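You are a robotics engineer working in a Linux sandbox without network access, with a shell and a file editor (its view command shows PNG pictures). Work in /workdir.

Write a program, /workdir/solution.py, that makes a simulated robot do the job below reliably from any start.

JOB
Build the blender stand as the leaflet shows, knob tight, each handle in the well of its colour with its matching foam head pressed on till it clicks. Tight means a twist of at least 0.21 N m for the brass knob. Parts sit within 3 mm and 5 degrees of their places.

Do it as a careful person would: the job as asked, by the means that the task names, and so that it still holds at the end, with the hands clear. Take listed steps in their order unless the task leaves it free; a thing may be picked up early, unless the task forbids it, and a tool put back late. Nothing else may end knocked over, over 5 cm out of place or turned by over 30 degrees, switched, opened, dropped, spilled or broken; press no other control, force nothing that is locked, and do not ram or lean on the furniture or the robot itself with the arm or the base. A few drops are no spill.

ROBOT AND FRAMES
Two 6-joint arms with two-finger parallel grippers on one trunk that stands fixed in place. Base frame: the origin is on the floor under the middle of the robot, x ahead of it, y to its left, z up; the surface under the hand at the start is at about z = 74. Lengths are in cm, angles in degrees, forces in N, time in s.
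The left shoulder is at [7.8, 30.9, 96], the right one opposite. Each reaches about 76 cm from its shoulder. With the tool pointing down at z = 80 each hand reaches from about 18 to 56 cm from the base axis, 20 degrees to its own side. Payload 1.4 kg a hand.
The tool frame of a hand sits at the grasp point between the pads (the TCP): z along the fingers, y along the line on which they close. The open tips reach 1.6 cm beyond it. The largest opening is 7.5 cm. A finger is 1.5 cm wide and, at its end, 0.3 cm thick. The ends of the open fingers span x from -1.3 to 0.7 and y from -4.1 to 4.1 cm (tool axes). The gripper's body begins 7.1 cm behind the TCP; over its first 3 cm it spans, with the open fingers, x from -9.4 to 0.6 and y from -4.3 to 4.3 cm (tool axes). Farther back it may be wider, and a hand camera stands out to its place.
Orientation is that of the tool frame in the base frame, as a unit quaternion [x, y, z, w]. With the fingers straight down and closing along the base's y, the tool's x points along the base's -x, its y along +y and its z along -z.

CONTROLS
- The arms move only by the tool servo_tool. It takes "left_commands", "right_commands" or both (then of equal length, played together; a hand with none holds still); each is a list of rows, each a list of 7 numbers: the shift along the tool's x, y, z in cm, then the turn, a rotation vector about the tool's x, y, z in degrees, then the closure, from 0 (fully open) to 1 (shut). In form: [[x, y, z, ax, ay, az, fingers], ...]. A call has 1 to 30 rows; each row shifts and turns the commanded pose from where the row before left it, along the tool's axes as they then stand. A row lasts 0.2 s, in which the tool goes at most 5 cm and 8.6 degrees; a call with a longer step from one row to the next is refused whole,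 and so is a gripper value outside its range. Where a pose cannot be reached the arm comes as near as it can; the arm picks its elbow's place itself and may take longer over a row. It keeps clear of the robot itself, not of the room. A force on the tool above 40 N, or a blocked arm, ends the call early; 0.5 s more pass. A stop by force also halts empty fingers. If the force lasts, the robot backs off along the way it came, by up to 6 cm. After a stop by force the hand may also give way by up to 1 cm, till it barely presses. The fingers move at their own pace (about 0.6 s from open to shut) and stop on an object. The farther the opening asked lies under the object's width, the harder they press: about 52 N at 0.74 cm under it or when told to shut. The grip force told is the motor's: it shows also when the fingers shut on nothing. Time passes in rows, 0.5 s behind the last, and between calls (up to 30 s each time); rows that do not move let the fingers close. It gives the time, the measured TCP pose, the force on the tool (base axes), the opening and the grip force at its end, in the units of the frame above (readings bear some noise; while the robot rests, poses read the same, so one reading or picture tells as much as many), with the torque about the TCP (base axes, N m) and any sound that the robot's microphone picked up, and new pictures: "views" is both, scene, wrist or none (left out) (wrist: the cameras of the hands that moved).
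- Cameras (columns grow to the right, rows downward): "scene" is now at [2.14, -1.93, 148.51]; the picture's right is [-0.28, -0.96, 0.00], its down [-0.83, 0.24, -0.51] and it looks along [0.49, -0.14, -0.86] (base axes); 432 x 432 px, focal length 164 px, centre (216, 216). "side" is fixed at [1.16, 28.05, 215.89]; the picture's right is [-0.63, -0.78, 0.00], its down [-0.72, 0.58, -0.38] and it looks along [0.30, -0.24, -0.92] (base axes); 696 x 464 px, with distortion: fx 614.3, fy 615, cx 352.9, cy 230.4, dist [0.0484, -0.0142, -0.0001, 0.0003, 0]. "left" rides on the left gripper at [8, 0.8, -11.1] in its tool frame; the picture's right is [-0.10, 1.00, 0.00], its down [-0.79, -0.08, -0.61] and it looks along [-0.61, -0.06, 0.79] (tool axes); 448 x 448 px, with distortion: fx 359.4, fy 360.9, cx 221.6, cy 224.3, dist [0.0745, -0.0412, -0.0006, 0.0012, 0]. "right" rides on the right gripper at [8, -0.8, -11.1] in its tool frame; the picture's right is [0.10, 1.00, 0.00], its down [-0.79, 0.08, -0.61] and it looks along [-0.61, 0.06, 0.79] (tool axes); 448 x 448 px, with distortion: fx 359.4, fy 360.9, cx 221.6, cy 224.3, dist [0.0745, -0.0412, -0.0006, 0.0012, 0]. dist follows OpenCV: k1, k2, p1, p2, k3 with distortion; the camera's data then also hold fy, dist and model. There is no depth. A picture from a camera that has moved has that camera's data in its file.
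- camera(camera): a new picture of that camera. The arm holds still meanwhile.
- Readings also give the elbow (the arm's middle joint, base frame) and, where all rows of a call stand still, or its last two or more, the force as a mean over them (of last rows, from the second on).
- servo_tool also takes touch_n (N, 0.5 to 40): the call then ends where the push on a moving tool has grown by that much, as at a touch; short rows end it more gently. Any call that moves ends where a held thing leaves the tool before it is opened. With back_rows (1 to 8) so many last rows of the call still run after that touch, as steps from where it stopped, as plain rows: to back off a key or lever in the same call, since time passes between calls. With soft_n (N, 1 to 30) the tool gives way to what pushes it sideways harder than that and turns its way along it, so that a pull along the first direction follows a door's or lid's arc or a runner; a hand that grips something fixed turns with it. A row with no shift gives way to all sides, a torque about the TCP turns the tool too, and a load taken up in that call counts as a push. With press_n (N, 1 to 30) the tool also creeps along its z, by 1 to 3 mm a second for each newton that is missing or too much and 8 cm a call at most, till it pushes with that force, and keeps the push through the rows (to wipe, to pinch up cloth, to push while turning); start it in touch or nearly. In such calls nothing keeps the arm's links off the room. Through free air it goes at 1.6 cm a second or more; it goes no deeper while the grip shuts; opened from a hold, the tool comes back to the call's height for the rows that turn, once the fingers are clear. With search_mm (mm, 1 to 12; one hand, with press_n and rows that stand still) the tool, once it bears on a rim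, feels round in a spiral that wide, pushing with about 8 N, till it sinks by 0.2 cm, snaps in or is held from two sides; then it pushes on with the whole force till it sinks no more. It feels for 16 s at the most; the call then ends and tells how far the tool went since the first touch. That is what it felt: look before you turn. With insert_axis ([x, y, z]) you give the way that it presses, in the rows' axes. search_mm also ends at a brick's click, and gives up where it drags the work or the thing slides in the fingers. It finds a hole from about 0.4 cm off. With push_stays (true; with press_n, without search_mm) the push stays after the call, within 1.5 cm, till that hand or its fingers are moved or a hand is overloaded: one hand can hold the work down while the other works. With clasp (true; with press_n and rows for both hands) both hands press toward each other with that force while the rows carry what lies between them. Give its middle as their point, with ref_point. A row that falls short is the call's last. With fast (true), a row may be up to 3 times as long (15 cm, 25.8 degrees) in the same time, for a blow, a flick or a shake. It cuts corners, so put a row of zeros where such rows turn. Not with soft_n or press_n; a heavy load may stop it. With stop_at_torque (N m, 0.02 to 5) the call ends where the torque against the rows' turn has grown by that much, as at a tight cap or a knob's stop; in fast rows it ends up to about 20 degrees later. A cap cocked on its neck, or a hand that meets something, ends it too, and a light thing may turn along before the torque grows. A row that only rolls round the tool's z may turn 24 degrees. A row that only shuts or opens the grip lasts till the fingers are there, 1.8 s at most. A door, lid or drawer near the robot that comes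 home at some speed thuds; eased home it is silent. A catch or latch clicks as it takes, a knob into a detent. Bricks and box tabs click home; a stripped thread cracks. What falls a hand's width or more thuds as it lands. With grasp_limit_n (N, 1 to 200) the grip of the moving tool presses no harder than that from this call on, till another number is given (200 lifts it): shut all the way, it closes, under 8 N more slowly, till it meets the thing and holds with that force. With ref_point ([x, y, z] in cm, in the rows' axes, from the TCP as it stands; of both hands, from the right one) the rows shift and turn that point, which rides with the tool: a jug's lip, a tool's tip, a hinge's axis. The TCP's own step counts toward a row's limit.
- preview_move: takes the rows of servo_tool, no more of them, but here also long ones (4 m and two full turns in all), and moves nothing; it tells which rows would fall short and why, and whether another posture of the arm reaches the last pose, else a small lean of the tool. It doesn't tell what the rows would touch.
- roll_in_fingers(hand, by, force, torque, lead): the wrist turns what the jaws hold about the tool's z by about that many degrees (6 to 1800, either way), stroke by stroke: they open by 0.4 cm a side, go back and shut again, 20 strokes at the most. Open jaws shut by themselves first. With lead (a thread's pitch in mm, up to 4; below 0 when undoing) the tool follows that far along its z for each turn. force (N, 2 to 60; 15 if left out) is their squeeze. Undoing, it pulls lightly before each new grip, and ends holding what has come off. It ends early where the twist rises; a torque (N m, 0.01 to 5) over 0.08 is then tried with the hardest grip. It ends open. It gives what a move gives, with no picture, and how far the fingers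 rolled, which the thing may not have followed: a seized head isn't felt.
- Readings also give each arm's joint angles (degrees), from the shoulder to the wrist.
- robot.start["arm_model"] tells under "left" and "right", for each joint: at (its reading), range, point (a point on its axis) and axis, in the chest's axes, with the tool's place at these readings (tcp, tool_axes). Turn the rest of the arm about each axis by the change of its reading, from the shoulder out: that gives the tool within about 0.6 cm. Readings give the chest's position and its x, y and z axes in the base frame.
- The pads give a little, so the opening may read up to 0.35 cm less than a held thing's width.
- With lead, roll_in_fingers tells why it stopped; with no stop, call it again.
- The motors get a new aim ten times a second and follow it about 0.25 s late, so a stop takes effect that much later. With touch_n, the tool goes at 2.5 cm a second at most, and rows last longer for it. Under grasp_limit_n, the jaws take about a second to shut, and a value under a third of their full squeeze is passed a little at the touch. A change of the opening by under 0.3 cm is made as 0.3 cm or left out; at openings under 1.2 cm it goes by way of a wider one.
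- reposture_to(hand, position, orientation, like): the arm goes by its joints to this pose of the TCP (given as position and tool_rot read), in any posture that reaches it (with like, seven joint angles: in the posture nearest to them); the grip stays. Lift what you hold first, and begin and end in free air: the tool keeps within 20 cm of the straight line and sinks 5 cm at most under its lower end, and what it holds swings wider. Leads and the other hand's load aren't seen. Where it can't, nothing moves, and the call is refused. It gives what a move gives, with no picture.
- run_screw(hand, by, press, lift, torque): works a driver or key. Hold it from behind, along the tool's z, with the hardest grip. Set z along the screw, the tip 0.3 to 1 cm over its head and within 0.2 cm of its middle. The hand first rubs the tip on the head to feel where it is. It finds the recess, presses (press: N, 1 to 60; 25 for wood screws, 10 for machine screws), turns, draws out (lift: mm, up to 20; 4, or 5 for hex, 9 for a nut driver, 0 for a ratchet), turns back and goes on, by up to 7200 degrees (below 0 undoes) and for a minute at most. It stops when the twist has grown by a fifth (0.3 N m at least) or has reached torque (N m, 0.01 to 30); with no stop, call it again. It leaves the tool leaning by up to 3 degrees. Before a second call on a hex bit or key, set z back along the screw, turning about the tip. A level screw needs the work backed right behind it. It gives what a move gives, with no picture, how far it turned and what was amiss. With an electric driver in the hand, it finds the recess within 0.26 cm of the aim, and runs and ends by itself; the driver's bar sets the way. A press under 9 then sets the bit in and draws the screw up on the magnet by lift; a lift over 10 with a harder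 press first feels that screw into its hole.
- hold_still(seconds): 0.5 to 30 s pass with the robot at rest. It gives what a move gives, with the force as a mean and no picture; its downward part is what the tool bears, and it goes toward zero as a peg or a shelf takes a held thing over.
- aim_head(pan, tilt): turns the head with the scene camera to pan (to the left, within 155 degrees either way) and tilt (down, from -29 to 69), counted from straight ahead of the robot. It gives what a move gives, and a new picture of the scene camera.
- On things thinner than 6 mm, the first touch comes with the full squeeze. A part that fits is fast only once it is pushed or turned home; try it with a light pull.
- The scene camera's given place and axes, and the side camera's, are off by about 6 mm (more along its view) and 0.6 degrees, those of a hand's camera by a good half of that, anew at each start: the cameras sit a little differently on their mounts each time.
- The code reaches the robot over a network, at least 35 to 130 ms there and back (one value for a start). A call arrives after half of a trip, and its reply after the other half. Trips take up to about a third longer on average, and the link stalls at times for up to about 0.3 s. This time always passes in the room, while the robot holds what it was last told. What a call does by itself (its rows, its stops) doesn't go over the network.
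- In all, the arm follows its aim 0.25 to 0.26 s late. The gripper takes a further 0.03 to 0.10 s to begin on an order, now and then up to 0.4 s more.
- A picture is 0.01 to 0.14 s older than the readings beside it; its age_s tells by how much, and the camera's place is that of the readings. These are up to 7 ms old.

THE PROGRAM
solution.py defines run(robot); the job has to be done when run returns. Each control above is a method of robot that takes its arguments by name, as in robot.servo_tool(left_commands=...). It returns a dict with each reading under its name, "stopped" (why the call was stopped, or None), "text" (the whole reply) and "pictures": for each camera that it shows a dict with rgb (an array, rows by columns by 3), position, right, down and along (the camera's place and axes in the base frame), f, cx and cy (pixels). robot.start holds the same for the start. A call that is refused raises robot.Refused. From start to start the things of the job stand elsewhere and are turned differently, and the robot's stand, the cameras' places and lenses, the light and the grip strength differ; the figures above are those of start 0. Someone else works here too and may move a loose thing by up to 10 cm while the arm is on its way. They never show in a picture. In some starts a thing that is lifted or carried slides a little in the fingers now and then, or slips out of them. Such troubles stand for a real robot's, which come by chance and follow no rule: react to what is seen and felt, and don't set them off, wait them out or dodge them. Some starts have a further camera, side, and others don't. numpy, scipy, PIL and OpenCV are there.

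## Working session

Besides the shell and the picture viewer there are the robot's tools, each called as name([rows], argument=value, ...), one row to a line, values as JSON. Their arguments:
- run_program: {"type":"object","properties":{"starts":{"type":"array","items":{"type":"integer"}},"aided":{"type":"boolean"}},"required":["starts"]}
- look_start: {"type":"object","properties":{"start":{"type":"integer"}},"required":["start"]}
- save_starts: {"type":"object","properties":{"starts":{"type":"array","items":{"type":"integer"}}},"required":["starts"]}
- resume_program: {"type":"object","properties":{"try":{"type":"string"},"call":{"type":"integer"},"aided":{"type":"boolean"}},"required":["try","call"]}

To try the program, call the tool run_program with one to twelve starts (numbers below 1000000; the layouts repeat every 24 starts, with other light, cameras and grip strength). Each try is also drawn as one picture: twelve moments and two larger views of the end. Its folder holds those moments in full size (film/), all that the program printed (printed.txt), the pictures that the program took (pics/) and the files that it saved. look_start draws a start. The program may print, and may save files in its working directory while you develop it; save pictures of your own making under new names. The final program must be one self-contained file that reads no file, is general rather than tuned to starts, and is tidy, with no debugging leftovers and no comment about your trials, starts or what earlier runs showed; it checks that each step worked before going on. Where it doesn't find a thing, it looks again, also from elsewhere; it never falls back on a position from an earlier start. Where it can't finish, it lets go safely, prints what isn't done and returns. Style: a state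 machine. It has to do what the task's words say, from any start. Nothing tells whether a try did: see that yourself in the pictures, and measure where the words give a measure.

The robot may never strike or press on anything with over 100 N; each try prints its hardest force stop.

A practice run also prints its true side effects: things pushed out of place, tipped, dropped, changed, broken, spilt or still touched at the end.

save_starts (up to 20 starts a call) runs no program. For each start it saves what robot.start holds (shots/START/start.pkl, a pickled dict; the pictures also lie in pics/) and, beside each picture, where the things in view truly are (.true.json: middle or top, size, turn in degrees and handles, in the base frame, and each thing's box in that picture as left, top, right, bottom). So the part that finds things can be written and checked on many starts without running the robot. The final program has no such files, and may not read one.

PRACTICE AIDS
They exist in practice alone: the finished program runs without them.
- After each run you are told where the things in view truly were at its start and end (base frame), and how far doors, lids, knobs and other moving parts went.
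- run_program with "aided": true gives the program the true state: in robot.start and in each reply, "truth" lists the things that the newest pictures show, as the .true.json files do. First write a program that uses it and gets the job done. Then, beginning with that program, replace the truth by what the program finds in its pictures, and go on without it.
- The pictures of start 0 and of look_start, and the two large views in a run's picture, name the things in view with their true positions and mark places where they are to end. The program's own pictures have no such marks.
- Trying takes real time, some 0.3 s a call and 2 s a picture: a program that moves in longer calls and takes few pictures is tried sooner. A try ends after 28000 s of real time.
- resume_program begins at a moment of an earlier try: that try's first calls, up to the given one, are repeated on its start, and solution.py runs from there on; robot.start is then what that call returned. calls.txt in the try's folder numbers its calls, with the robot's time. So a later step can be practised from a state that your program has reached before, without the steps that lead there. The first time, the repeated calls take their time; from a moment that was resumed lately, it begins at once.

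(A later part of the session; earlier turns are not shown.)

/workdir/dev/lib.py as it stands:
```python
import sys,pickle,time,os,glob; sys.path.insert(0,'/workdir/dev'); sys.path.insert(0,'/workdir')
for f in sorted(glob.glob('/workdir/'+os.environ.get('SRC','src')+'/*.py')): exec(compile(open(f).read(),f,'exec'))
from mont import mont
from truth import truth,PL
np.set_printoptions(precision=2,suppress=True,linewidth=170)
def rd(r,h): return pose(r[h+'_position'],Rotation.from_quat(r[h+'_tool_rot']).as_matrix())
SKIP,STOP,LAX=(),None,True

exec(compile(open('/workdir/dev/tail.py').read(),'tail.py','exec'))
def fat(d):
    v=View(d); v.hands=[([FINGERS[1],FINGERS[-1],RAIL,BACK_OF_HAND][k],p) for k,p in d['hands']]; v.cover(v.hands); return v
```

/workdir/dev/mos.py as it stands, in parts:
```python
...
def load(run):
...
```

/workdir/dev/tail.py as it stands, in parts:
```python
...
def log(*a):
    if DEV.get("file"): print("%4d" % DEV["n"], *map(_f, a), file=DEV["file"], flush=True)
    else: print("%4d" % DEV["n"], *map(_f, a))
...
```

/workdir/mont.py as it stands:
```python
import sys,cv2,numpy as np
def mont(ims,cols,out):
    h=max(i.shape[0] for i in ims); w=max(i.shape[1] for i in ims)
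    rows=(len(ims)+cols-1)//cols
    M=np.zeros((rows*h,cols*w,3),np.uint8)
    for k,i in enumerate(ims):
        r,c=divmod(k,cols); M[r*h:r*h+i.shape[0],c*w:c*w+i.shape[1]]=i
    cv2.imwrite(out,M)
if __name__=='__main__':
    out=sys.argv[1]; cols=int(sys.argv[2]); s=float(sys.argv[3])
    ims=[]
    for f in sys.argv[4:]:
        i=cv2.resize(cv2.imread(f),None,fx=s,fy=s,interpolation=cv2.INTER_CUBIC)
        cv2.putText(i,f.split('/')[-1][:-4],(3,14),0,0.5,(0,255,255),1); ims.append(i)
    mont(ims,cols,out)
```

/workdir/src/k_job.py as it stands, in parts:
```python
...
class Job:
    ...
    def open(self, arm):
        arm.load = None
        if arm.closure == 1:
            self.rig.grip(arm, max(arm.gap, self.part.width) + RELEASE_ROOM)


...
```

```bash
cd /workdir && cat src/g_measure.py src/f_bench.py
```

```text
# ---------------------------------------------------------------------------------------------- measuring

UNANCHORED = 4.0  # pixels that a picture may be off if only the arm's joints tell where it was taken


def sights_of(bench, views, part):
    return [(view, view.hands + bench.hiders((part.name,))) for view in views]


def darkness(view, place, radii, height, order):
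    """The pattern of dark spots that repeats so often round an axis: its phase is order times their angle."""
    points = np.array([ring(radius, height, 96) for radius in radii])
    pixels = view.project(apply(place, points))
    shown = sample(view.free, pixels) > 0.99
    values = sample(view.mask("bright"), pixels)
    values = (values[shown].mean() - values) * shown if shown.any() else 0 * values
    return (values * np.exp(1j * order * np.arctan2(points[..., 1], points[..., 0]))).mean()


def keyed(part, place, views):
    """An upright part's pose spun so that its x axis is square to its bore."""
    def pattern(radii, height, order):
        return sum(darkness(view, on_bore(view, part, place)[0], radii, height, order) * view.pose[2, 2] ** 4 for view in views)

    spin = math.degrees(np.angle(-pattern((0.56, 0.6, 0.64), part.height, 4))) / 4
    if part.name == "disc":
        spin += wrap(math.degrees(np.angle(pattern((6.0, 6.2, 6.4), 0.6, 8))) / 8 - spin, 45)
    return place @ pose(rotation=about(Z, spin))


def measure(bench, views, part, rough):
    """Fits a loose part to close pictures from its rough pose."""
    sights, shape, place = sights_of(bench, views, part), part.outline, rough
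    for spans in ((8, 5, 3), (3, 2)):
        pivot = nudged(place, np.r_[part.height / 2 * Z, 0, 0, 0])
        place = (found := fit(sights, shape, place, pivot, [0.4, 0.4, 0.4, 12, 12, 0.01], spans, 1.0)).pose
    if part.reversible and place[2, 2] < 0:
        place = place @ pose(part.height * Z, about(X, 180))
    floor = bench.floor(place[:3, 3])
    if slope_of(place) < (2 if part.name == "disc" else 12) and abs(place[2, 3] - floor) < 0.7:
        upright = pose(np.r_[apply(place, part.height / 2 * Z)[:2], floor])
        standing = fit(sights, shape, upright, upright, [0.3, 0.3, 0.15, 0.05, 0.05, 0.01], (5, 3, 2), 1.0,
                       np.r_[(place[2, 3] - floor) * Z, 0, 0, 0])
        if standing.share > 0.9 * found.share:
            place, found = standing.pose, standing
    if part.square and slope_of(place) < 25:
        place = keyed(part, place, views)
        place = fit(sights, part.shape, place, place, [0.05, 0.05, 0.03, 0.1, 0.1, 4], (2.5, 2), 1.0).pose
    return found._replace(pose=place)


def stand_in(bench, views, extra, whole=False):
    """The sights of the stand in some pictures, and its shape: the plate and what is keyed to its post, or the whole."""
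    stand, others = PLATE + POST, list(extra)
    for part in bench.parts.values():
        if part.seated and (part.square or whole):
            stand += part.shape.placed(inverse(bench.plate) @ part.pose)
        elif part.pose is not None:
            others.append((part.shape, part.pose))
    return [(view, view.hands + others) for view in views], stand


def follow_stand(bench, views, extra):
    """Notes it if some pictures show that the stand has slid or turned."""
    def seen_near(plate):
        sights, stand = stand_in(bench, views, extra)
        return refit(sights, stand, plate, plate, [0.5, 0.5, 0.01, 0.01, 0.01, 3], 2.5)

    for _ in range(3):
        found = seen_near(bench.plate)
        if found.share < 0.55:
            spots = [spot_plate(view, bench.plate[:2, 3] - 12, bench.plate[:2, 3] + 12) for view in views]
            others = [seen_near(plate) for plate, score in spots if score > 2]
            log("  stand sought", found.share, found.count, [score for _, score in spots], [[f.share, f.count, step_to(bench.plate, f.pose)] for f in others])  # dev
            found = max([found] + [other for other in others if other.share > 0.55], key=lambda option: option.count)
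        step = step_to(bench.plate, found.pose) * [1, 1, 0, 0, 0, 1]
        if found.share < 0.45 or found.spread[5, 5] > 0.4 ** 2 or np.hypot(*step[:2]) < 0.3 and abs(step[5]) < 1:
            return
        log("  stand moved", step, found.share, found.count)  # dev
        bench.move_stand(nudged(bench.plate, step))


def anchor(sight, shape, place, target, least):
    """Mends a camera's pose by a shape, if it sees so many points of it; gives the pixels that it may still be off."""
    found = refit([sight], shape, place, pose(target), [0.2, 0.2, 0.2, 0.4, 0.4, 0.5])
    if found.share < 0.35 or found.count < least:
        return UNANCHORED
    sight[0].pose = place @ inverse(found.pose) @ sight[0].pose
    return 0.1


def track(bench, views, part, start, pivot, sigma, reach, slack=0.05):
    """Fits a part near a pose. If too little of it is found there, its colour is sought within a wider reach."""
    sights, rng = sights_of(bench, views, part), np.random.default_rng(0)
    found = refit(sights, part.known_shape, start, pivot, sigma, slack)
    for _ in range(2 * (found.share < 0.72)):
        best = np.zeros(6)
        for scale, count in ((1, 1500), (0.4, 400), (0.2, 200)):
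            steps = best + scale * rng.uniform(-1, 1, (count, 6))
            places = pivot @ pose(steps[:, :3] * reach[:3], turn(steps[:, 3:] * reach[3:])) @ inverse(pivot) @ start
            scores = likeness(views, part, places[:, :3, 3], places[:, :3, 2]) - 0.05 * np.linalg.norm(steps, axis=1)
            best = steps[scores.argmax()]
        other = fit(sights, part.known_shape, start, pivot, np.maximum(np.divide(reach, 3), sigma), (8, 5, 3, 2), slack,
                    best * reach)
        log("  sought", step_to(start, other.pose), other.share, other.count, "was", found.share, found.count, scores.max())  # dev
        if other.share > 0.6 and other.count > 1.12 * found.count:
            found = other
    return found


def measure_held(bench, arm, views, sigma, slack=0.05):
    """Notes how a part lies in a hand; sigma is along the tool's axes, at the pads."""
    part, held = arm.load
    found = track(bench, views, part, arm.tool @ held, arm.tool @ pose(PAD), sigma, [1.6, 0.2, 1.6, 20, 40, 20], slack)
    if found.share < 0.4:
        show("held", views, part.shape, found.pose)  # dev
        raise Trouble(f"the {part.name} isn't in the hand as it should be")
    if not (part.square and part.keyed):  # its spin can't be seen
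        was = (arm.tool @ held)[:3, :3]
        found = found._replace(pose=pose(found.pose[:3, 3], swing(was[:, 2], found.pose[:3, 2]) @ was))
    arm.load = Load(part, inverse(arm.tool) @ found.pose)
    return found


def confirm(bench, views, slack, part):
    """Whether anchored pictures show a part in its seat."""
    loose = 0.15 if part.kind in ("handle", "head") else 0.03
    found = refit(sights_of(bench, views, part), part.shape, part.pose, pose(apply(part.pose, part.grip * Z)),
                  [loose, loose, 0.3, 10 * loose, 10 * loose, 2], slack)
    miss = apply(found.pose, part.height / 2 * Z) - apply(bench.seat(part), part.height / 2 * Z)
    log("check", part.name, miss, "slope", slope_of(found.pose), "yaw", wrap(heading(found.pose[:3, 0]) - heading(bench.plate[:3, 0]), 90), "share", found.share, found.count, "sz", found.spread[2, 2] ** 0.5, slack)  # dev
    show("check", views, part.shape, found.pose)  # dev
    if found.share < 0.45 or found.spread[2, 2] > 0.08 ** 2:
        return False
    if abs(miss[2]) > 0.28 or np.hypot(*miss[:2]) > 0.3 + 3 * loose or slope_of(found.pose) > 6:
        return False
    part.pose = found.pose if part.kind in ("disc", "handle", "head") else part.pose
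    return True


# ---------------------------------------------------------------------------------------------- the bench

MAP_LOW, MAP_HIGH, MAP_STEP = np.array([-30.0, -56.0]), np.array([30.0, 56.0]), 0.4
RACK_TOP, CLOTH_TOP, UNKNOWN_TOP = 77.0, 79.0, 86.0
RACK_HALF = np.array([1.6, 10.3])
RACK = Shape([block((*-RACK_HALF, MAT_TOP - RACK_TOP), (*RACK_HALF, 0))])
BAR_FRONT, BAR_TOP = 16.5, 85.5  # the robot's own front bar
BAR = Shape([block((0, -45, TABLE_TOP), (BAR_FRONT, 45, BAR_TOP))])


def layers(views, points, kind):
    """A mask at some points as each picture has it, and whether that picture shows them."""
    pixels = [view.project(points) for view in views]
    return (np.array([sample(view.mask(kind), p) for view, p in zip(views, pixels)]),
            np.array([sample(view.free, p) > 0.99 for view, p in zip(views, pixels)]))


def agreed(views, points, kind):
    values, shown = layers(views, points, kind)
    return (values * shown).sum(0) / (shown.sum(0) + 0.2)


class Bench:
    """What stands on the table. Its maps lie in the frame in which the plate was first seen."""

    def __init__(self, plate):
        self.frame, self.plate, self.parts = plate, plate, all_parts()
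        self.mat = np.array([[-22.0, -34.0], [12.0, 34.0]])
        self.leaflet = plate @ pose([13, 0, TABLE_TOP - PLATE_TOP], about(Y, 28))
        self.clutter, self.racks = [(UNKNOWN_TOP, np.zeros(self.level(0).shape[:2]))], []

    def seat(self, part):
        return self.plate @ pose(part.seat)

    def move_stand(self, plate):
        """The plate has slid on the mat, with all that is on it."""
        for part in self.parts.values():
            if part.pose is not None and self.over_seat(part, part.pose):
                part.pose = plate @ inverse(self.plate) @ part.pose
        self.plate = plate

    def level(self, height):
        return apply(self.frame, level_grid(MAP_LOW, MAP_HIGH, height - self.frame[2, 3], MAP_STEP))

    def local(self, points):
        return apply(inverse(self.frame), points)

    def within_mat(self, points):
        """How far inside the mat's edge points lie."""
        p = self.local(points)[..., :2]
        return np.minimum(p - self.mat[0], self.mat[1] - p).min(-1)

    def floor(self, points, reach=0.0):
        """The height of what is under some points, or within a reach of them: the stand, the mat or the table."""
        out = np.linalg.norm(np.asarray(points)[..., :2] - self.plate[:2, 3], axis=-1) - reach
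        return np.select([(out < 7.5) & self.parts["disc"].seated, out < 9.5, self.within_mat(points) > -reach],
                         [DISC_TOP, PLATE_TOP, MAT_TOP], TABLE_TOP)

    def over_seat(self, part, place):
        """Whether a part at a pose stands in or on its seat, though maybe not all the way down."""
        miss = apply(inverse(self.seat(part)), apply(place, part.height / 2 * Z))
        return np.hypot(*miss[:2]) < 0.9 and slope_of(place) < 15 and miss[2] > 0

    def find_mat(self, views):
        light = ramp(agreed(views, self.level(MAT_TOP), "bright"), 0.3, 0.55)
        middle = np.rint(-MAP_LOW / MAP_STEP).astype(int)
        self.mat = np.zeros((2, 2))
        for axis, band in enumerate((light[:, middle[1] - 65:middle[1] + 65].T, light[middle[0] - 40:middle[0] + 25])):
            rise = np.convolve(band.mean(0), [1, 2, 2, 0, -2, -2, -1], "same")[3:-3]
            places = MAP_LOW[axis] + MAP_STEP * (np.arange(len(rise)) + 3)
            self.mat[:, axis] = places[(rise * (places < -10.5)).argmin()], places[(rise * (places > 10.5)).argmax()]

    def find_leaflet(self, views):
        """The leaning sheet behind the mat is the plane on which the pictures agree about its drawings."""
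        across, up = np.meshgrid(np.arange(-36, 36, 0.4), np.arange(1, 17, 0.4))
        sheet = np.stack([0 * up, across, up], -1)

        def place(x):
            return self.frame @ pose([x[0], 0, TABLE_TOP - self.frame[2, 3]], about(Z, x[2]) @ about(Y, x[1]))

        def discord(x):
            values, shown = layers(views, apply(place(x), sheet[:, 50:-50]), "drawing")
            mean = (values * shown).sum(0) / np.maximum(shown.sum(0), 1)
            return ((values - mean) ** 2 * shown).sum() / max((values ** 2 * shown).sum(), 1e-6)

        x = min(([self.mat[1, 0] + gap, 28, yaw] for gap in range(1, 12) for yaw in (-8, 0, 8)), key=discord)
        x = minimize(discord, x, method="Nelder-Mead",
                     options={"initial_simplex": x + np.r_[np.zeros((1, 3)), np.diag([0.6, 3, 3])], "xatol": 0.1}).x
        drawn = (agreed(views, apply(place(x), sheet), "drawing") > 0.4).sum(0)
        spread = np.cumsum(drawn) / max(drawn.sum(), 1)
        ends = across[0, np.searchsorted(spread, [0.03, 0.97]).clip(0, len(spread) - 1)]
        self.leaflet = place(x) @ pose(ends.mean() * Y)

    def find_racks(self, views):
        """The two racks are the bars of wood that stand out most from the mat."""
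        points, self.racks = self.level(RACK_TOP), []
        wood = agreed(views, points - 0.2 * Z, "wood") * agreed(views, points - 0.2 * Z, "bright")
        fill = (cv2.blur(wood, (51, 7)) - cv2.blur(wood, (51, 21))) * (self.within_mat(points) > 2)
        while len(self.racks) < 2 and fill.max() > 0.08:
            row, column = np.unravel_index(fill.argmax(), fill.shape)
            self.racks.append((RACK, pose(points[row, column], self.frame[:3, :3])))
            log("rack", self.local(points[row, column]), fill.max())  # dev
            fill[max(row - 9, 0):row + 10] = 0

    def find_cloth(self, views):
        """The cloth is a wide patch of colour beside the mat that belongs to no part."""
        points = self.level(76.5)
        taken = (agreed(views, points, "drawing") > 0.6) & (self.within_mat(points) < 0)
        taken &= (self.local(points)[..., 0] > self.mat[0, 0]) & (self.to_leaflet(points) > 1)
        for x, y, radius, _ in self.columns():
            taken &= np.hypot(points[..., 0] - x, points[..., 1] - y) > radius + 0.8
        taken = cv2.morphologyEx(taken.astype(np.uint8), cv2.MORPH_CLOSE, np.ones((3, 3), np.uint8))
        taken = cv2.morphologyEx(taken, cv2.MORPH_OPEN, np.ones((13, 13), np.uint8))
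        self.clutter = [(CLOTH_TOP, cv2.distanceTransform(1 - taken, cv2.DIST_L2, 5) * MAP_STEP - 0.4)]

    def oddness(self, view):
        """How much each pixel is colourless, and yet unlike the mat or the table that should be seen there."""
        pixels = np.indices(view.size[::-1] // 4)[::-1].reshape(2, -1).T * 4 + 1.5
        inward = self.within_mat(view.on_level(pixels, MAT_TOP)).reshape(view.size[::-1] // 4)
        inward = cv2.resize(inward, view.free.shape[::-1])
        _, saturation, raw = view.hsv()
        value = cv2.morphologyEx(raw, cv2.MORPH_CLOSE, np.ones((3, 3), np.uint8))
        odd = np.zeros_like(value)
        for region in (inward > 0.4, inward < -0.8):
            region = region & (view.free > 0)
            if region.any():
                usual = cv2.medianBlur(np.where(region, value, np.median(value[region])).clip(1, 255).astype(np.uint8), 51)
                odd += region * ramp(abs(np.log((value + 50) / (usual + 50.0))), 0.05, 0.25)
        return as_bytes(odd * ramp(saturation * raw, 35, 20))

    def to_leaflet(self, points):
        p = apply(inverse(self.leaflet), points)
        outside = np.stack([-p[..., 0], abs(p[..., 1]) - 22, p[..., 2] - 31], -1)
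        return np.linalg.norm(np.maximum(outside, 0), axis=-1) + np.minimum(outside.max(-1), 0)

    def allow_for(self, part):
        """A part may lean on the leaflet, but can't lie within it."""
        self.leaflet = self.leaflet @ pose(np.clip(part.width / 2 - self.to_leaflet(part.middle), 0, 2) * X)

    def columns(self, skip=()):
        """Upright columns (x, y, radius, top) that cover the stand and the parts."""
        x, y, z = self.plate[:3, 3]
        out = [(x, y, 9.5, z)] + [(x, y, 0.7, z + 9.9), (x, y, 0.3, z + 11)] * ("post" not in skip)
        for part in self.parts.values():
            if part.pose is None or part.name in skip:
                continue
            slope = math.sqrt(max(1 - part.pose[2, 2] ** 2, 0))
            if part.name == "disc":
                rings = [(7.5, 0.6), (1.6, 2.4)]
            elif slope * part.height < 0.7:
                rings = [(part.radius, part.height if part.pose[2, 2] > 0 else 0)]
            else:
                rings = [(part.radius_at(h), h) for h in np.linspace(0.4, part.height - 0.6, math.ceil(part.height))]
            for radius, height in rings:
                x, y, z = apply(part.pose, height * Z)
                out.append((x, y, radius, z + radius * slope))
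        return np.array(out)

    def clearance(self, centres, radii, skip=(), floor=True):
        """For each set of balls the least room they have from everything on the table, seen from above."""
        room = self.to_leaflet(centres)
        if floor:
            height = centres[..., 2] - np.where(self.within_mat(centres) > -0.5, MAT_TOP, TABLE_TOP)
            room = np.minimum(room, height + np.maximum(radii / 2, 0.5))
        cells = np.clip((self.local(centres)[..., :2] - MAP_LOW) / MAP_STEP + 0.5, 0, (MAP_HIGH - MAP_LOW) / MAP_STEP - 1)
        things = [(field[cells[..., 0].astype(int), cells[..., 1].astype(int)], top) for top, field in self.clutter]
        things += [(from_edge(*np.moveaxis(abs(apply(inverse(place), centres)[..., :2]) - RACK_HALF, -1, 0)), RACK_TOP)
                   for _, place in self.racks]
        low, high = centres.reshape(-1, 3).min(0) - 7, centres.reshape(-1, 3).max(0) + 7
        things += [(np.hypot(centres[..., 0] - x, centres[..., 1] - y) - radius, top)
                   for x, y, radius, top in self.columns(skip)
                   if top > low[2] and low[0] - radius < x < high[0] + radius and low[1] - radius < y < high[1] + radius]
        for aside, top in things:
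            room = np.minimum(room, from_edge(aside, centres[..., 2] - top))
        return (room - radii).min(-1)

    def hiders(self, skip=()):
        return [(POST, self.plate)] * ("post" not in skip) + [(PLATE, self.plate), (BAR, pose())] + self.racks + [
            (part.shape, part.pose) for part in self.parts.values() if part.pose is not None and part.name not in skip]
```

```bash
cd /workdir && cat src/g_find.py; cat src/j_seat.py
```

```text
# ---------------------------------------------------------------------------------------------- finding the parts

SURE = 0.72  # a likeness that leaves no doubt


def dot(a, b):
    return (a * b).sum(-1, keepdims=True)


def rim_of(part, feet, axes, sight, side):
    """Points round the outline of a part at each of many poses, and the outward directions there."""
    angles = np.radians(np.arange(15, 360, 30))[:, None]
    outward = np.cos(angles) * side + np.sin(angles) * np.cross(sight, side)
    radial = unit(outward - dot(outward, axes) * axes)
    corner = (dot(outward, axes) * part.profile[:, 1] + dot(outward, radial) * part.profile[:, 0]).argmax(-1)
    rim = feet + axes * part.profile[corner, 1:2] + radial * part.profile[corner, :1]
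    walls = part.stations[(part.stations[:, 2] > 0.9) & (part.stations[:, 0] > part.radius / 3)]
    for sign in (1, -1):
        rim = np.concatenate([rim, feet + axes * walls[:, 1:2] + sign * side * walls[:, :1]], 1)
        outward = np.concatenate([outward, sign * side + 0 * walls[:, :1]], 1)
    return rim, outward


def likeness_in(view, part, feet, axes):
    """How well a picture shows a part at each of many poses, and how much of it is in view there.

    A coloured part has to fill its outline and no more. The white one is told by its edges and its shading.
    """
    feet, axes, white = feet[:, None], axes[:, None], part.material == "white"
    sight = unit(feet + axes * part.height / 2 - view.eye)
    side = unit(np.cross(axes, sight) + 1e-6)
    rim, outward = rim_of(part, feet, axes, sight, side)
    gap = 0.2 if white else 0.25 + part.radius / 30
    outside = view.project(rim + gap * outward)
    shown = sample(view.free, outside)
    count = 12 if white else 6
    r, z, across, along, area, coloured = np.repeat(part.stations, count, 0).T[..., None]
    angles = np.tile(np.arange(0.5, count) * 2 * np.pi / count, len(part.stations))[:, None]
    radial = np.cos(angles) * side + np.sin(angles) * np.cross(axes, side)
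    normals, pixels = radial * across + axes * along, view.project(feet + axes * z + radial * r * (1 if white else 0.85))
    weight = (np.maximum(-dot(normals, sight), 0) * area)[..., 0] * sample(view.free, pixels)

    def mean(values, weights=weight):
        return (values * weights).sum(1) / (weights.sum(1) + 1e-6)

    mask = view.mask(part.material)
    if white:
        value = view.mask("value")
        step = np.log((sample(value, view.project(rim - gap * outward)) + 0.08) / (sample(value, outside) + 0.08))
        seen, lit = 255 * sample(value, pixels), (0.6 + 0.4 * normals[..., 2]) * coloured[:, 0]
        bright, seen, lit = mean(seen), seen - mean(seen)[:, None], lit - mean(lit)[:, None]
        shading = mean(seen * lit) / np.sqrt((mean(seen ** 2) + (0.08 * bright) ** 2) * mean(lit ** 2) + 1e-6)
        score = (0.6 * shading + 0.5 * mean(np.tanh(abs(step) / 0.15), shown)) * mean(sample(mask, pixels))
        return score * ramp(bright, 50, 80), shown.mean(1)
    seen = sample(mask, pixels)
    behind_wood = sample(view.mask("wood"), pixels) * (1 - seen) * (part.kind == "handle")
    body = mean(1 - abs(seen - coloured[:, 0]), weight * (1 - 0.75 * behind_wood)) * ramp(mean(seen), 0, 0.2)
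    return body * (1 - mean(sample(mask, outside), shown)), shown.mean(1)


def likeness(views, part, feet, axes):
    """The same over several pictures; a near one counts more."""
    total, weights = 0, 1e-3
    for view in views:
        score, shown = likeness_in(view, part, feet, axes)
        weight = ramp(shown, 0.4, 1) * 30 / np.linalg.norm(feet - view.eye, axis=1)
        total, weights = total + score * weight, weights + weight
    return total / (weights + 0.12)


def on_bore(view, part, place):
    """A part's pose shifted onto the mouth of its bore in a picture, and how dark that is against all of its rim."""
    height = part.height * (apply(inverse(place), view.eye)[2] > 0)
    shifts = level_grid((-0.5, -0.5), (0.51, 0.51), 0, 0.05).reshape(-1, 1, 3)
    light = np.array([sample(view.mask("bright"), view.project(apply(place, ring(radius, height, 16) + shifts)))
                      for radius in (0.3, 0.5, 0.72, 0.9)])
    best = (light[2:] - light[:2]).sum((0, 2)).argmax()
    return place @ pose(shifts[best, 0]), 1 - light[0, best].mean() / (np.sort(light[2:, best].max(0))[1] + 1e-6)


def bore_seen(views, part, place):
    """Whether some pictures show the mouth of a part's bore."""
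    middle = apply(place, part.height / 2 * Z)
    darks = [on_bore(view, part, place)[1] for view in views if abs(unit(view.eye - middle) @ place[:3, 2]) > 0.5]
    log("  bore", darks)  # dev
    return max(darks, default=0) > 0.15


def best_views(views, point, count):
    """The nearest pictures that show a point."""
    showing = [view for view in views if sample(view.free, view.project(point[None])) > 0.99]
    return sorted(showing, key=lambda view: np.linalg.norm(view.eye - point))[:count]


def seeds(bench, views, part, near=None):
    """Spots where the pictures agree on a part's material, just above the table or at its top if it stands."""
    spots = []
    for height in (0.9, part.height - 0.8) if part.height > 3 else (0.9,):
        points = bench.level(0)
        points[..., 2] = np.maximum(bench.floor(points), MAT_TOP) + height
        allowed = (bench.local(points)[..., 0] > bench.mat[0, 0] - 5) & (bench.to_leaflet(points) > -0.5)
        if near is not None:
            allowed &= np.linalg.norm(points[..., :2] - near[:2], axis=-1) < 14
        field = agreed(views, points, "odd" if part.material == "white" else part.material)
        size = max(0.5, part.radius / 2) / MAP_STEP
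        field = (cv2.GaussianBlur(field, (0, 0), size) - 0.8 * cv2.GaussianBlur(field, (0, 0), 3.5 * size)) * allowed
        peaks = (field >= cv2.dilate(field, np.ones((7, 7)))) & (field > 0.04)
        spots += list(points[peaks][np.argsort(-field[peaks])[:12 if part.material in ("white", "wood") else 6]])
    return spots


def rest(bench, part, middles, axes):
    """The feet of a part that rests on what is under given middles."""
    feet = middles - axes * part.height / 2
    feet[:, 2] = bench.floor(middles) + part.depth(axes)
    return feet


def polish(bench, views, part, foot, axis, spread):
    """A random search near a pose: spread gives its steps along the table, upward, and of the axis."""
    rng = np.random.default_rng(0)
    middle = foot + axis * part.height / 2
    for scale in (1, 0.7, 0.45, 0.3):
        noise = rng.normal(size=(120, 6)) * np.array(spread)[[0, 0, 1, 2, 2, 2]] * scale
        noise[0] = 0
        middles, axes = middle + noise[:, :3], unit(axis + noise[:, 3:])
        feet = middles - axes * part.height / 2
        feet[:, 2] = np.maximum(feet[:, 2], bench.floor(middles, -1.5) + part.depth(axes) - 0.15)
        feet[:, 2] = np.minimum(feet[:, 2], bench.floor(middles, 1.5) + part.depth(axes) + 0.15)
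        scores = likeness(views, part, feet, axes)
        best = scores.argmax()
        middle, axis = feet[best] + axes[best] * part.height / 2, axes[best]
    return scores[best], feet[best], axis


def search_at(bench, views, part, seed, slopes):
    """The likeliest pose of a part through a spot, with its axis at one of some slopes from upright."""
    views = best_views(views, seed, 5)
    axes = np.vstack([about(Z, np.arange(0, 360, 20 if 0 < slope < 180 else 360)) @ about(Y, slope) @ Z
                      for slope in slopes])
    offsets = level_grid((-0.8, -0.8), (0.9, 0.9), 0, 0.4 if len(axes) < 5 else 0.8).reshape(-1, 3)
    slides = np.arange(-3, 3.1, 1.5) if part.height > 6 and len(axes) > 5 else np.zeros(1)
    a, o, s = np.indices((len(axes), len(offsets), len(slides))).reshape(3, -1)
    feet = rest(bench, part, seed + offsets[o] + axes[a] * slides[s, None], axes[a])
    scores = likeness(views, part, feet, axes[a]) + np.zeros(len(a))
    best = scores.argmax()
    if scores[best] < 0.25:
        return scores[best], feet[best], axes[a[best]]
    return polish(bench, views, part, feet[best], axes[a[best]], (0.3, 0.25, 0.15 * (len(axes) > 1)))


def slopes_of(part):
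    """The slopes from upright at which a part may come to rest."""
    return [] if part.name == "disc" else [45, 90] if part.reversible or part.height > 6 else [45, 90, 135, 180]


def search(bench, views, part, near=None):
    """The likeliest poses of a part in some pictures, as (score, pose), the best first."""
    def weighed(found, doubt):
        _, foot, axis = found
        place, middle = pose(foot, swing(Z, axis)), foot + axis * part.height / 2
        score = np.sum(likeness(best_views(views, middle, 6), part, foot[None], axis[None]))
        room = bench.clearance(middle[None, None], min(part.radius, 0.6), (part.name,), False)
        return score - doubt - 0.3 * (room[0] < -0.3), place

    spots = seeds(bench, views, part, near)
    found = [weighed(search_at(bench, views, part, seed, [0]), 0) for seed in spots]
    if slopes_of(part) and max([score for score, _ in found] + [0]) < SURE:
        found += [weighed(search_at(bench, views, part, seed, slopes_of(part)), 0.04) for seed in spots
                  if seed[2] < bench.floor(seed) + 2]
    return sorted(found, key=lambda option: -option[0])


def unexplained(bench, views, part):
    """The pictures without the other things that might hide a part or pass for it."""
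    others = [(other.shape, other.pose) for other in bench.parts.values() if other is not part
                            and other.pose is not None and part.material in (other.material, "white")]
    if part.material != "white":
        field = [(FIELDS[part.material], bench.plate)] if part.material in FIELDS and not bench.parts["disc"].seated else []
        return [view.without(others + field) for view in views]
    views = [view.without(others + bench.racks + [(PLATE, bench.plate), (POST, bench.plate)]) for view in views]
    for view in views:
        view.masks["odd"] = bench.oddness(view)
    return views


def take_stock(bench, views):
    """Maps the table and finds all parts on it: first the tall ones and those that leave no doubt."""
    bench.find_mat(views)
    bench.find_leaflet(views)
    bench.find_racks(views)
    bench.clutter = []
    parts = sorted(bench.parts.values(), key=lambda part: (part.name == "sleeve", -max(part.height, 2 * part.radius)))
    for least in (SURE, 0.2):
        for part in parts:
            if part.pose is None:
                found = search(bench, unexplained(bench, views, part), part)
                if found and found[0][0] > least:
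                    part.pose = found[0][1]
                    log("found", part.name, found[0][0], part.middle, slope_of(part.pose))  # dev
            if part.name in ("disc", "spacer"):
                bench.find_cloth(views)


# ---------------------------------------------------------------------------------------------- putting a part in

FLEX = 0.022  # cm that the hand gives, unseen by the joints, for each newton
WELL_MOUTH = 0.7  # how high above its seat a handle stands if it misses its well
PITCH, TIGHT = 0.1, 0.35  # of the stud: cm a turn, and the twist in N m to which the knob is turned
PECKS = ((0, 0, 0), (0, 0, 0), (1, 0, 0), (-1, 0, 0), (0, 1, 2), (0, -1, -2), (0, 0, 0), (1.4, 1, -3), (-1.4, 1, 3),
         (1.4, -1, 3), (-1.4, -1, -3))  # where to try a mouth: ahead, to the left (in steps of PECK) and twisted
PECK = 0.12


class Fitter:
    """Guides the part in one hand into its place, while the other hand's camera looks on."""

    def __init__(self, scout, arm, place):
        self.scout, self.rig, self.bench, self.arm = scout, scout.rig, scout.bench, arm
        self.part, self.aside, self.on_plate = arm.load.part, pose(), inverse(scout.bench.plate) @ place

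    @property
    def place(self):
        return self.bench.plate @ self.on_plate

    def tool_for(self, rise):
        """The tool's pose that holds the part so high above its place."""
        return shifted(self.place @ self.aside, rise * Z) @ inverse(self.arm.load.pose)

    def rise(self):
        return (self.arm.tool @ self.arm.load.pose)[2, 3] - self.place[2, 3] + FLEX * max(self.arm.force[2] - 2, 0)

    def call_observer(self):
        """Brings the other hand's camera to look at the mouth of the place, across this hand's line of sight."""
        arm, part = self.arm, self.part
        observer, mouth = self.rig.other(arm), self.place[:3, 3] + part.entry * Z
        ahead = heading(mouth - (arm.tool @ arm.mount)[:3, 3])
        hiders = hand_shapes(self.tool_for(part.entry), arm.gap) + self.bench.hiders(("post", *part.mates))
        arm.claims = [arm.angles_for(self.tool_for(rise)) for rise in (-0.5, part.entry / 2, part.entry + 4)]
        try:
            viewpoint = self.scout.viewpoint(observer, mouth, 27, 68, across(ahead), hiders,
                                             [mouth + 0.8 * Z, *(mouth + ring(1.2, 0.3, 4))])
        finally:
            arm.claims = []
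        log("observer", wrap(heading(mouth - (viewpoint @ observer.mount)[:3, 3]) - ahead), (viewpoint @ observer.mount)[:3, 3] - mouth)  # dev
        self.scout.go(observer, viewpoint)

    def sight(self):
        """Looks at the held part and the stand, and notes how the part is held. Gives the part's fit."""
        arm, part, bench = self.arm, self.part, self.bench
        held, planned = (part.shape, arm.tool @ arm.load.pose), self.tool_for(0)
        views, slack = self.scout.anchored(self.rig.look(arm, self.rig.other(arm)), self.place[:3, 3] + part.entry * Z, [held])
        if part.kind == "handle":
            self.find_hole(views, slack, held)
        elif part.kind == "head":
            self.find_pin(views, slack, held)
        was = arm.tool @ arm.load.pose  # dev
        found = measure_held(bench, arm, views, [0.3, 0.3, 0.3, 1.5, 3, 1.5], slack)
        show("sight", views, part.shape, found.pose, bench.hiders())  # dev
        log("  sight: change", step_to(was, found.pose), "share", found.share, found.count, "at", step_to(self.place, found.pose), slack)  # dev
        change = step_to(planned, self.tool_for(0))
        shift, angle = np.linalg.norm(change[:3]), np.linalg.norm(change[3:])
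        cramped = angle > 3 and not np.isfinite(self.scout.planner.seat_costs(arm, part, self.tool_for(0)[None])[0])
        if shift > 1.8 or angle > 12 or cramped:
            raise Trouble(f"the {part.name} or the stand has shifted")
        return found

    def find_hole(self, views, slack, held):
        """A handle's place lies between its well and the hole in the disc, which has some play on the post."""
        bench, disc = self.bench, self.bench.parts["disc"]
        sights = [(view, hiders + [held]) for view, hiders in sights_of(bench, views, disc)]
        found = fit(sights, disc.shape, disc.pose, disc.pose, [0.03, 0.03, 0.03, 0.1, 0.1, 1], (5, 3, 2), slack)
        if found.share > 0.5:
            disc.pose = found.pose
        holes = apply(inverse(bench.plate) @ disc.pose, [well(colour) for colour in COLOURS])
        self.on_plate[:2, 3] = (self.part.seat + holes[cdist(holes, [self.part.seat]).argmin()])[:2] / 2

    def find_pin(self, views, slack, held):
        """A head's place is on its handle, which may lean a little in its well."""
        bench, handle = self.bench, self.bench.parts[self.part.mates[0]]
        sights = [(view, hiders + [held]) for view, hiders in sights_of(bench, views, handle)]
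        found = refit(sights, handle.shape, handle.pose, bench.seat(handle), [0.05, 0.05, 0.1, 1.5, 1.5, 0.01], slack)
        log("  handle", step_to(bench.seat(handle), found.pose)[:5], found.share, found.count)  # dev
        if found.share < 0.35:
            raise Trouble(f"the {handle.name} isn't seen in its well")
        handle.pose, top = found.pose, apply(found.pose, COLLAR_TOP * Z)
        self.on_plate[:3, 3] = np.minimum(apply(inverse(bench.plate), top), [np.inf, np.inf, self.part.seat[2] + 0.2])

    def lower(self, rise, step, limit=np.inf, learn=0.3):
        """Lowers the part in steps to a height above its place; tells whether it got there without pushing too hard."""
        arm, start, foot = self.arm, self.rise(), self.arm.load.pose[:3, 3]
        for height in np.linspace(start, rise, math.ceil(abs(start - rise) / step) + 1)[1:]:
            self.rig.steer(arm, self.tool_for(height), foot, 0)
            log("   to %.2f" % height, step_to(shifted(self.place, height * Z), arm.tool @ arm.load.pose), "F", arm.force, "T", arm.torque, "rise", self.rise())  # dev
            if arm.force[2] > limit:
                return False
            if arm.force[2] < 4:
                arm.learn(self.tool_for(height), foot, learn)
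        return True

    def touch_down(self):
        if self.lower(min(self.rise(), 1.2), 0.6, 14):
            self.lower(-0.9, 0.3, 6)

    def pecks(self, mouth):
        """Lifts the part clear of a mouth for one try after the other, each after a new look and a little aside."""
        ahead = about(Z, heading(self.place[:3, 3] - self.arm.kinematics.root) - heading(self.place[:3, 0]))
        for count, (x, y, twist) in enumerate(PECKS):
            self.aside = pose(ahead @ [x * PECK, y * PECK, 0], about(Z, twist * self.part.square))
            if count:
                log("  PECK", count)  # dev
                self.lower(mouth + 0.8, 0.6)
                self.sight()
            yield count
        raise Trouble(f"the {self.part.name} doesn't go into its place")

    def enter(self, mouth, depth, limit):
        """Takes the part from above a mouth to a depth in it."""
        for _ in self.pecks(mouth):
            if self.rise() > mouth - depth and self.lower(mouth + 0.3, 0.3, limit):
                self.lower(mouth - depth - 0.6, 0.25, limit)
            if self.rise() < mouth - depth:
                break
        self.aside = pose(self.aside[:3, 3] / 2)

    def slide_on(self):
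        """Takes a part with a square bore down the post."""
        self.enter(POST_TOP - self.part.seat[2], 0.7, 11)
        drop = self.part.drop(self.arm.tool[2, 2])
        self.lower(drop if drop else -0.3, 0.6, 12, 0.15)

    def sink(self):
        """Takes a handle through its hole in the disc and into its well."""
        self.enter(self.part.entry, 0.7, 7)
        self.lower(min(self.rise(), WELL_MOUTH + 0.7), 0.6, 9, 0.15)
        self.enter(WELL_MOUTH, 0.27, 7)
        self.lower(-0.5, 0.3, 6)

    def press_on(self):
        """Sets a head on its pin and presses it home."""
        arm, part = self.arm, self.part
        for count in self.pecks(part.entry):
            if self.lower(min(self.rise(), part.entry + 0.3), 0.3, 6):
                self.lower(-0.4, 0.2, 5)
            unloaded = arm.aim
            try:
                self.press(10 + count / 2)
                if count > 2 and not part.fast and arm.force[2] > 25:
                    seen = self.sight().pose
                    part.fast = (abs(step_to(self.place, seen)[:5]) < [0.25, 0.25, 0.15, 6, 6]).all()
            finally:
                self.rig.play(arm, arm.spread([arm.aim, unloaded], 0.4, 2))
            if part.fast:
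                return

    def press(self, gentle):
        """Presses a head till it clicks. It would tip over on the pin's end, so there the push stays gentle."""
        arm, base, checked = self.arm, self.arm.aim, False
        for force in range(4, 52, 4):
            if self.part.fast or arm.force[2] > 30 or arm.force[2] > gentle and self.rise() > 0.45 and not checked:
                return
            if arm.force[2] > gentle + 2 and not checked:
                checked = True
                if self.looks_off():
                    return
            self.rig.play(arm, [base + arm.push(force, arm.angles)])
            log("   press", force, step_to(self.place, arm.tool @ arm.load.pose), "F", arm.force, "gap", arm.gap, "rise", self.rise())  # dev

    def looks_off(self):
        """Whether a head under a push is seen to bear on the end of its pin. If the pictures don't tell, its height does."""
        felt = self.rise()
        try:
            found = self.sight()
        except Trouble:
            return felt > 0.2
        miss = step_to(self.place, found.pose)
        return miss[2] > 0.4 or np.hypot(*miss[:2]) > 0.2 if found.count > 20 else felt > 0.2


class Turner:
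    """Turns the knob on its stud, stroke by stroke."""

    def __init__(self, rig, planner, arm, tool):
        self.rig, self.arm, self.part = rig, arm, planner.bench.parts["knob"]
        self.axis, self.tool, self.yaw, self.turned = planner.bench.seat(self.part)[:3, 3], tool, 0.0, 0.0
        self.drags = [0.1]  # the twist that the joints' friction feigns
        yaws = np.arange(-60.0, 61, 5)
        tools = self.tools(yaws)
        free = planner.hold_costs(arm, tools, self.part.width + RELEASE_ROOM, 0, ("knob", *self.part.mates)) < 7
        blocked = np.r_[-65, yaws[~free & (yaws != 0)], 65]
        self.end, self.start = blocked[blocked < 0].max() + 5, blocked[blocked > 0].min() - 5
        log("  turner", self.start, self.end)  # dev
        if self.start - self.end < 10:
            raise Trouble("no room to turn the knob")

    def tools(self, yaws):
        return pose(self.axis - self.turned / 360 * PITCH * Z, about(Z, yaws)) @ pose(-self.axis) @ self.tool

    def twist(self):
        """The torque about the stud against the hand's turn."""
        return (self.arm.torque + np.cross((self.arm.tool[:3, 3] - self.axis) / 100, self.arm.force))[2]

    def swing(self, yaw, step, force=0, **options):
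        """Turns the hand about the stud. Pressing down with a force keeps the stand from turning along."""
        arm, yaws = self.arm, np.linspace(self.yaw, yaw, math.ceil(abs(yaw - self.yaw) / step) + 2)[1:]
        knots = arm.spread([arm.angles, *arm.kinematics.solve(self.tools(yaws))[0]], 1.0, step)
        aims = [aim + arm.push(force, angles) for aim, angles in zip([arm.aim] + arm.aims_for(knots[1:]), knots)]
        try:
            if force:
                self.rig.play(arm, aims[:1], 0)
            self.rig.play(arm, aims[1:], **options)
        finally:
            self.yaw = turn_of(arm.tool[:3, :3] @ self.tool[:3, :3].T)[2]

    def regrip(self, force):
        self.rig.play(self.arm, self.arm.aims_for(self.arm.angles_for(self.tools(self.yaw))[None]), 0)
        self.rig.grip(self.arm, self.part.width + RELEASE_ROOM, rows=1)
        self.swing(self.start, 7)
        self.arm.learn(self.tools(self.start), PAD, 0.3)
        self.rig.steer(self.arm, self.tools(self.start))
        self.rig.grip(self.arm, 0, force, rows=1)
        if not self.part.fills(self.arm.gap):
            raise Trouble("the fingers missed the knob")

    def stroke(self):
        """Turns on till the stroke ends; tells whether the twist has grown before that."""
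        start, stopped = self.yaw, False
        try:
            self.swing(self.end, 6, 12, stop_at_torque=0.16)
            self.drags.append(self.twist())
        except Stopped as stop:
            if "torque" not in str(stop):
                raise
            stopped = True
        self.turned += start - self.yaw
        self.part.fast = self.part.fast or self.turned > 180
        log("  stroke", self.turned, stopped, "twist", self.twist(), "F", self.arm.force, "miss", step_to(self.tools(self.yaw), self.arm.tool), "gap", self.arm.gap)  # dev
        return stopped

    def wring(self):
        """Turns on by small steps while pressing hard; tells whether the knob has got tight."""
        arm, press, drag, twists = self.arm, self.arm.push(26, self.arm.angles), max(np.median(self.drags), 0.1), [0]
        self.rig.play(arm, [arm.aim + press * share for share in (0.4, 0.7, 1)])
        for yaw in np.arange(self.yaw, max(self.end, self.yaw - 26), -0.7):
            aim, = arm.aims_for(arm.angles_for(self.tools(yaw))[None])
            self.rig.play(arm, [aim + press])
            twists.append(self.twist() - drag)
            if min(twists[-2:]) > TIGHT:
                break
        log("  wring", twists, "drag", drag, "F", arm.force, "turned", self.yaw - turn_of(arm.tool[:3, :3] @ self.tool[:3, :3].T)[2], "miss", step_to(self.tools(yaw), arm.tool))  # dev
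        self.rig.play(arm, [aim + press / 2, aim])
        self.yaw = yaw
        return min(twists[-2:]) > TIGHT or np.median(twists[-9:]) > 0.8 * TIGHT

    def tighten(self):
        """Runs the knob down with a light grip, and makes it tight with the hardest."""
        self.rig.grip(self.arm, 0, LIGHT_GRIP, rows=1)
        for _ in range(math.ceil(9 * 360 / (self.start - self.end)) + 8):
            if self.stroke():
                self.regrip(FULL_GRIP)
                if self.wring():
                    return
            self.regrip(LIGHT_GRIP)
        raise Trouble("the knob doesn't get tight")
```

```bash
cd /workdir && cat dev/tail.py; cat dev/rp.py; cat dev/pic.py
```

```text
import pickle, os, re, time, traceback
np.set_printoptions(precision=2, suppress=True, linewidth=200)
DEV = {"n": 0, "t0": time.process_time(), "show": None}
def _f(a):
    if isinstance(a, (float, np.floating)): return "%.2f" % a
    if isinstance(a, (list, tuple)): return "[" + " ".join(_f(x) for x in a) + "]"
    if isinstance(a, np.ndarray): return "[" + " ".join(_f(float(x)) for x in a.ravel()) + "]"
    return str(a)
def log(*a):
    if DEV.get("file"): print("%4d" % DEV["n"], *map(_f, a), file=DEV["file"], flush=True)
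    else: print("%4d" % DEV["n"], *map(_f, a))
def show(tag, views, shape, place, others=()):
    if DEV["show"]: DEV["show"](tag, views, shape, place, others)
class Recorder:
    def __init__(s, robot):
        s.robot, s.start, s.Refused, s.log = robot, robot.start, robot.Refused, []
        s.keep("start", {}, robot.start)
    def keep(s, name, kw, r):
        r = dict(r); r["pictures"] = {c: {k: v for k, v in p.items() if k != "rgb"} for c, p in (r.get("pictures") or {}).items()}
        s.log.append((name, kw, r))
    def __getattr__(s, name):
        def call(**kw):
            r = getattr(s.robot, name)(**kw); DEV["n"] += 1; s.keep(name, kw, r)
            extra = [l for l in r["text"].split("\n") if not re.match(r"(t:|left|right|chest|head pan|stops so far)", l)]
            if extra or r["stopped"]: log("   TEXT", r["stopped"], extra)
            return r
        return call
def run(robot):
    rec = Recorder(robot); DEV["file"] = open("log.txt", "w")
    import builtins; globals()["print"] = lambda *a, **k: builtins.print(*a, **k) if k else log("PRINT", *a)
    try:
        job = Job(rec); DEV["job"] = job; job.run()
    except Exception:
        log("CRASH", traceback.format_exc()); builtins.print("CRASH")
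    finally:
        log("cpu", time.process_time() - DEV["t0"], "sim", rec.log[-1][2]["t"])
        pickle.dump(rec.log, open("log.pkl", "wb"))
from replay import *
import lib
a=sys.argv; replay('/workdir/runs/'+a[1],int(a[2]),int(a[3]),a[4].split(',') if len(a)>4 else None,quiet=True)
import sys,glob,pickle,os,cv2; sys.path.insert(0,'/workdir')
from mont import mont
# pic.py RUN call[:cam] ... -> v/show.png (whole pictures)
run='/workdir/runs/'+sys.argv[1]; L=pickle.load(open(run+'/log.pkl','rb'))
num=dict(zip([i for i,l in enumerate(L) if l[2]['pictures']],sorted({int(os.path.basename(f).split('_')[0]) for f in glob.glob(run+'/pics/*.png')})))
ims=[]
for a in sys.argv[2:]:
    i=int(a.split(':')[0]); i=max(k for k in num if k<=i)
    for c in L[i][2]['pictures']:
        if ':' in a and c[0]!=a.split(':')[1][0]: continue
        im=cv2.resize(cv2.imread('%s/pics/%03d_%s.png'%(run,num[i],c)),(448,448)); im=(255*(im/255.)**0.7).astype('uint8'); cv2.putText(im,'%d %s'%(i,c),(3,16),0,.6,(0,0,255),2); ims.append(im)
mont(ims,min(3,len(ims)),'/workdir/v/show.png')
```

```bash
cd /workdir/dev && cat > t60.py <<'EOF'
import pickle, sys, numpy as np
np.set_printoptions(precision=2, suppress=True, linewidth=200)
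L=pickle.load(open('/workdir/runs/%s/log.pkl'%sys.argv[1],'rb'))
for i in range(int(sys.argv[2]),int(sys.argv[3])+1):
    n,kw,r=L[i]
    h=[h for h in ('left','right') if h+'_commands' in kw or kw.get('hand')==h]
    for hand in h:
        print(i,n,{k:v for k,v in kw.items() if 'commands' not in k},'rows',len(kw.get(hand+'_commands',[])),'t',r['t'])
        if hand+'_commands' in kw: print('   sum',np.array(kw[hand+'_commands'])[:,:6].sum(0),'closure',kw[hand+'_commands'][0][6])
        print('   pos',np.array(r[hand+'_position']),'F',np.array(r[hand+'_wrist_force']),r.get(hand+'_mean force'),'T',r[hand+'_ft_torque'],'gap',r[hand+'_finger_gap'],r[hand+'_gripper_force'],'J',r[hand+'_joint angles'])
EOF
python t60.py 023_start82 199 207; python pic.py 023_start82 180 184 208 209
```

```text
199 servo_tool {} rows 3 t 348.8
   sum [ 0.23 -0.02  0.46  0.    0.    0.01] closure 1.0
   pos [50.55  7.93 87.61] F [0.4 0.8 2.8] [-0.28, 0.37, 2.65] T [-0.03, 0.07, 0.01] gap 2.09 53.9 J [28.6, 41.3, 0.0, 72.8, 43.7, 103.7, 27.8]
200 servo_tool {} rows 3 t 350.0
   sum [ 0.2   0.04  0.48 -0.02  0.01 -0.07] closure 1.0
   pos [50.6   8.   87.16] F [-0.7  0.1  2.5] [-0.85, 0.11, 2.74] T [-0.04, 0.04, 0.03] gap 2.09 54.3 J [28.5, 41.5, 0.0, 73.3, 43.1, 103.6, 27.8]
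201 servo_tool {} rows 3 t 351.2
   sum [ 0.2   0.06  0.49 -0.04 -0.01 -0.08] closure 1.0
   pos [50.64  8.04 86.62] F [-0.6 -0.3  2.5] [-0.77, 0.04, 2.6] T [-0.06, 0.04, 0.0] gap 2.09 54.0 J [28.4, 41.9, 0.0, 74.1, 42.0, 103.6, 27.8]
202 servo_tool {} rows 3 t 352.5
   sum [ 0.2   0.06  0.49 -0.04 -0.   -0.09] closure 1.0
   pos [50.67  8.11 86.19] F [ 2.1 -1.7  7.4] [1.41, -1.73, 6.47] T [-0.24, 0.03, -0.02] gap 2.09 55.0 J [28.3, 42.0, 0.0, 74.8, 41.0, 103.5, 27.6]
203 servo_tool {'grasp_limit_n': 200} rows 4 t 354.1
   sum [0. 0. 0. 0. 0. 0.] closure 0.5866666666666667
   pos [50.62  8.02 86.37] F [-0.9 -0.2  1.5] [-5.06, 1.79, 6.6] T [0.02, 0.02, 0.02] gap 3.06 0.0 J [28.4, 41.8, 0.0, 74.7, 41.1, 103.4, 27.5]
204 servo_tool {} rows 17 t 358.2
   sum [ 24.59 -31.21 -27.88  51.08  30.24  86.95] closure 0.45333333333333325
   pos [ 25.33 -44.26 103.36] F [ 1.2 -0.6 -0.4] None T [-0.03, -0.07, 0.06] gap 4.1 0.0 J [-37.4, -4.5, 0.0, 95.7, 79.7, 87.4, -4.2]
205 reposture_to {'hand': 'left', 'position': [50.62092249943302, 8.029258550955518, 86.36002998514667], 'like': [28.4, 41.8, 0.0, 74.8, 41.1, 103.4, 27.5], 'orientation': [-0.015043048600670874, 0.974533585179048, 0.011206505999969812, 0.22345561588409799]} rows 0 t 359.1
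   pos [50.63  8.03 86.37] F [-0.4 -0.2  0.1] None T [-0.01, 0.01, -0.01] gap 2.2 0.8 J [28.4, 41.8, 0.0, 74.7, 41.1, 103.4, 27.5]
206 servo_tool {} rows 26 t 365.0
   sum [ -2.82   3.57 -10.04   8.55  10.27 146.65] closure 0.5866666666666667
   pos [48.18  6.91 96.  ] F [-8.2  8.2 -3. ] None T [-0.07, 0.02, 0.07] gap 3.1 0.2 J [38.7, 43.4, 0.0, 53.2, 80.4, 104.8, -103.6]
207 servo_tool {'views': 'wrist'} rows 1 t 365.8
   sum [0. 0. 0. 0. 0. 0.] closure 0.5866666666666667
   pos [48.16  6.91 96.04] F [-8.2  7.4 -3.9] [-7.63, 7.19, -2.85] T [-0.1, -0.02, 0.06] gap 3.1 0.1 J [38.7, 43.4, 0.0, 53.1, 80.6, 104.8, -103.8]
```

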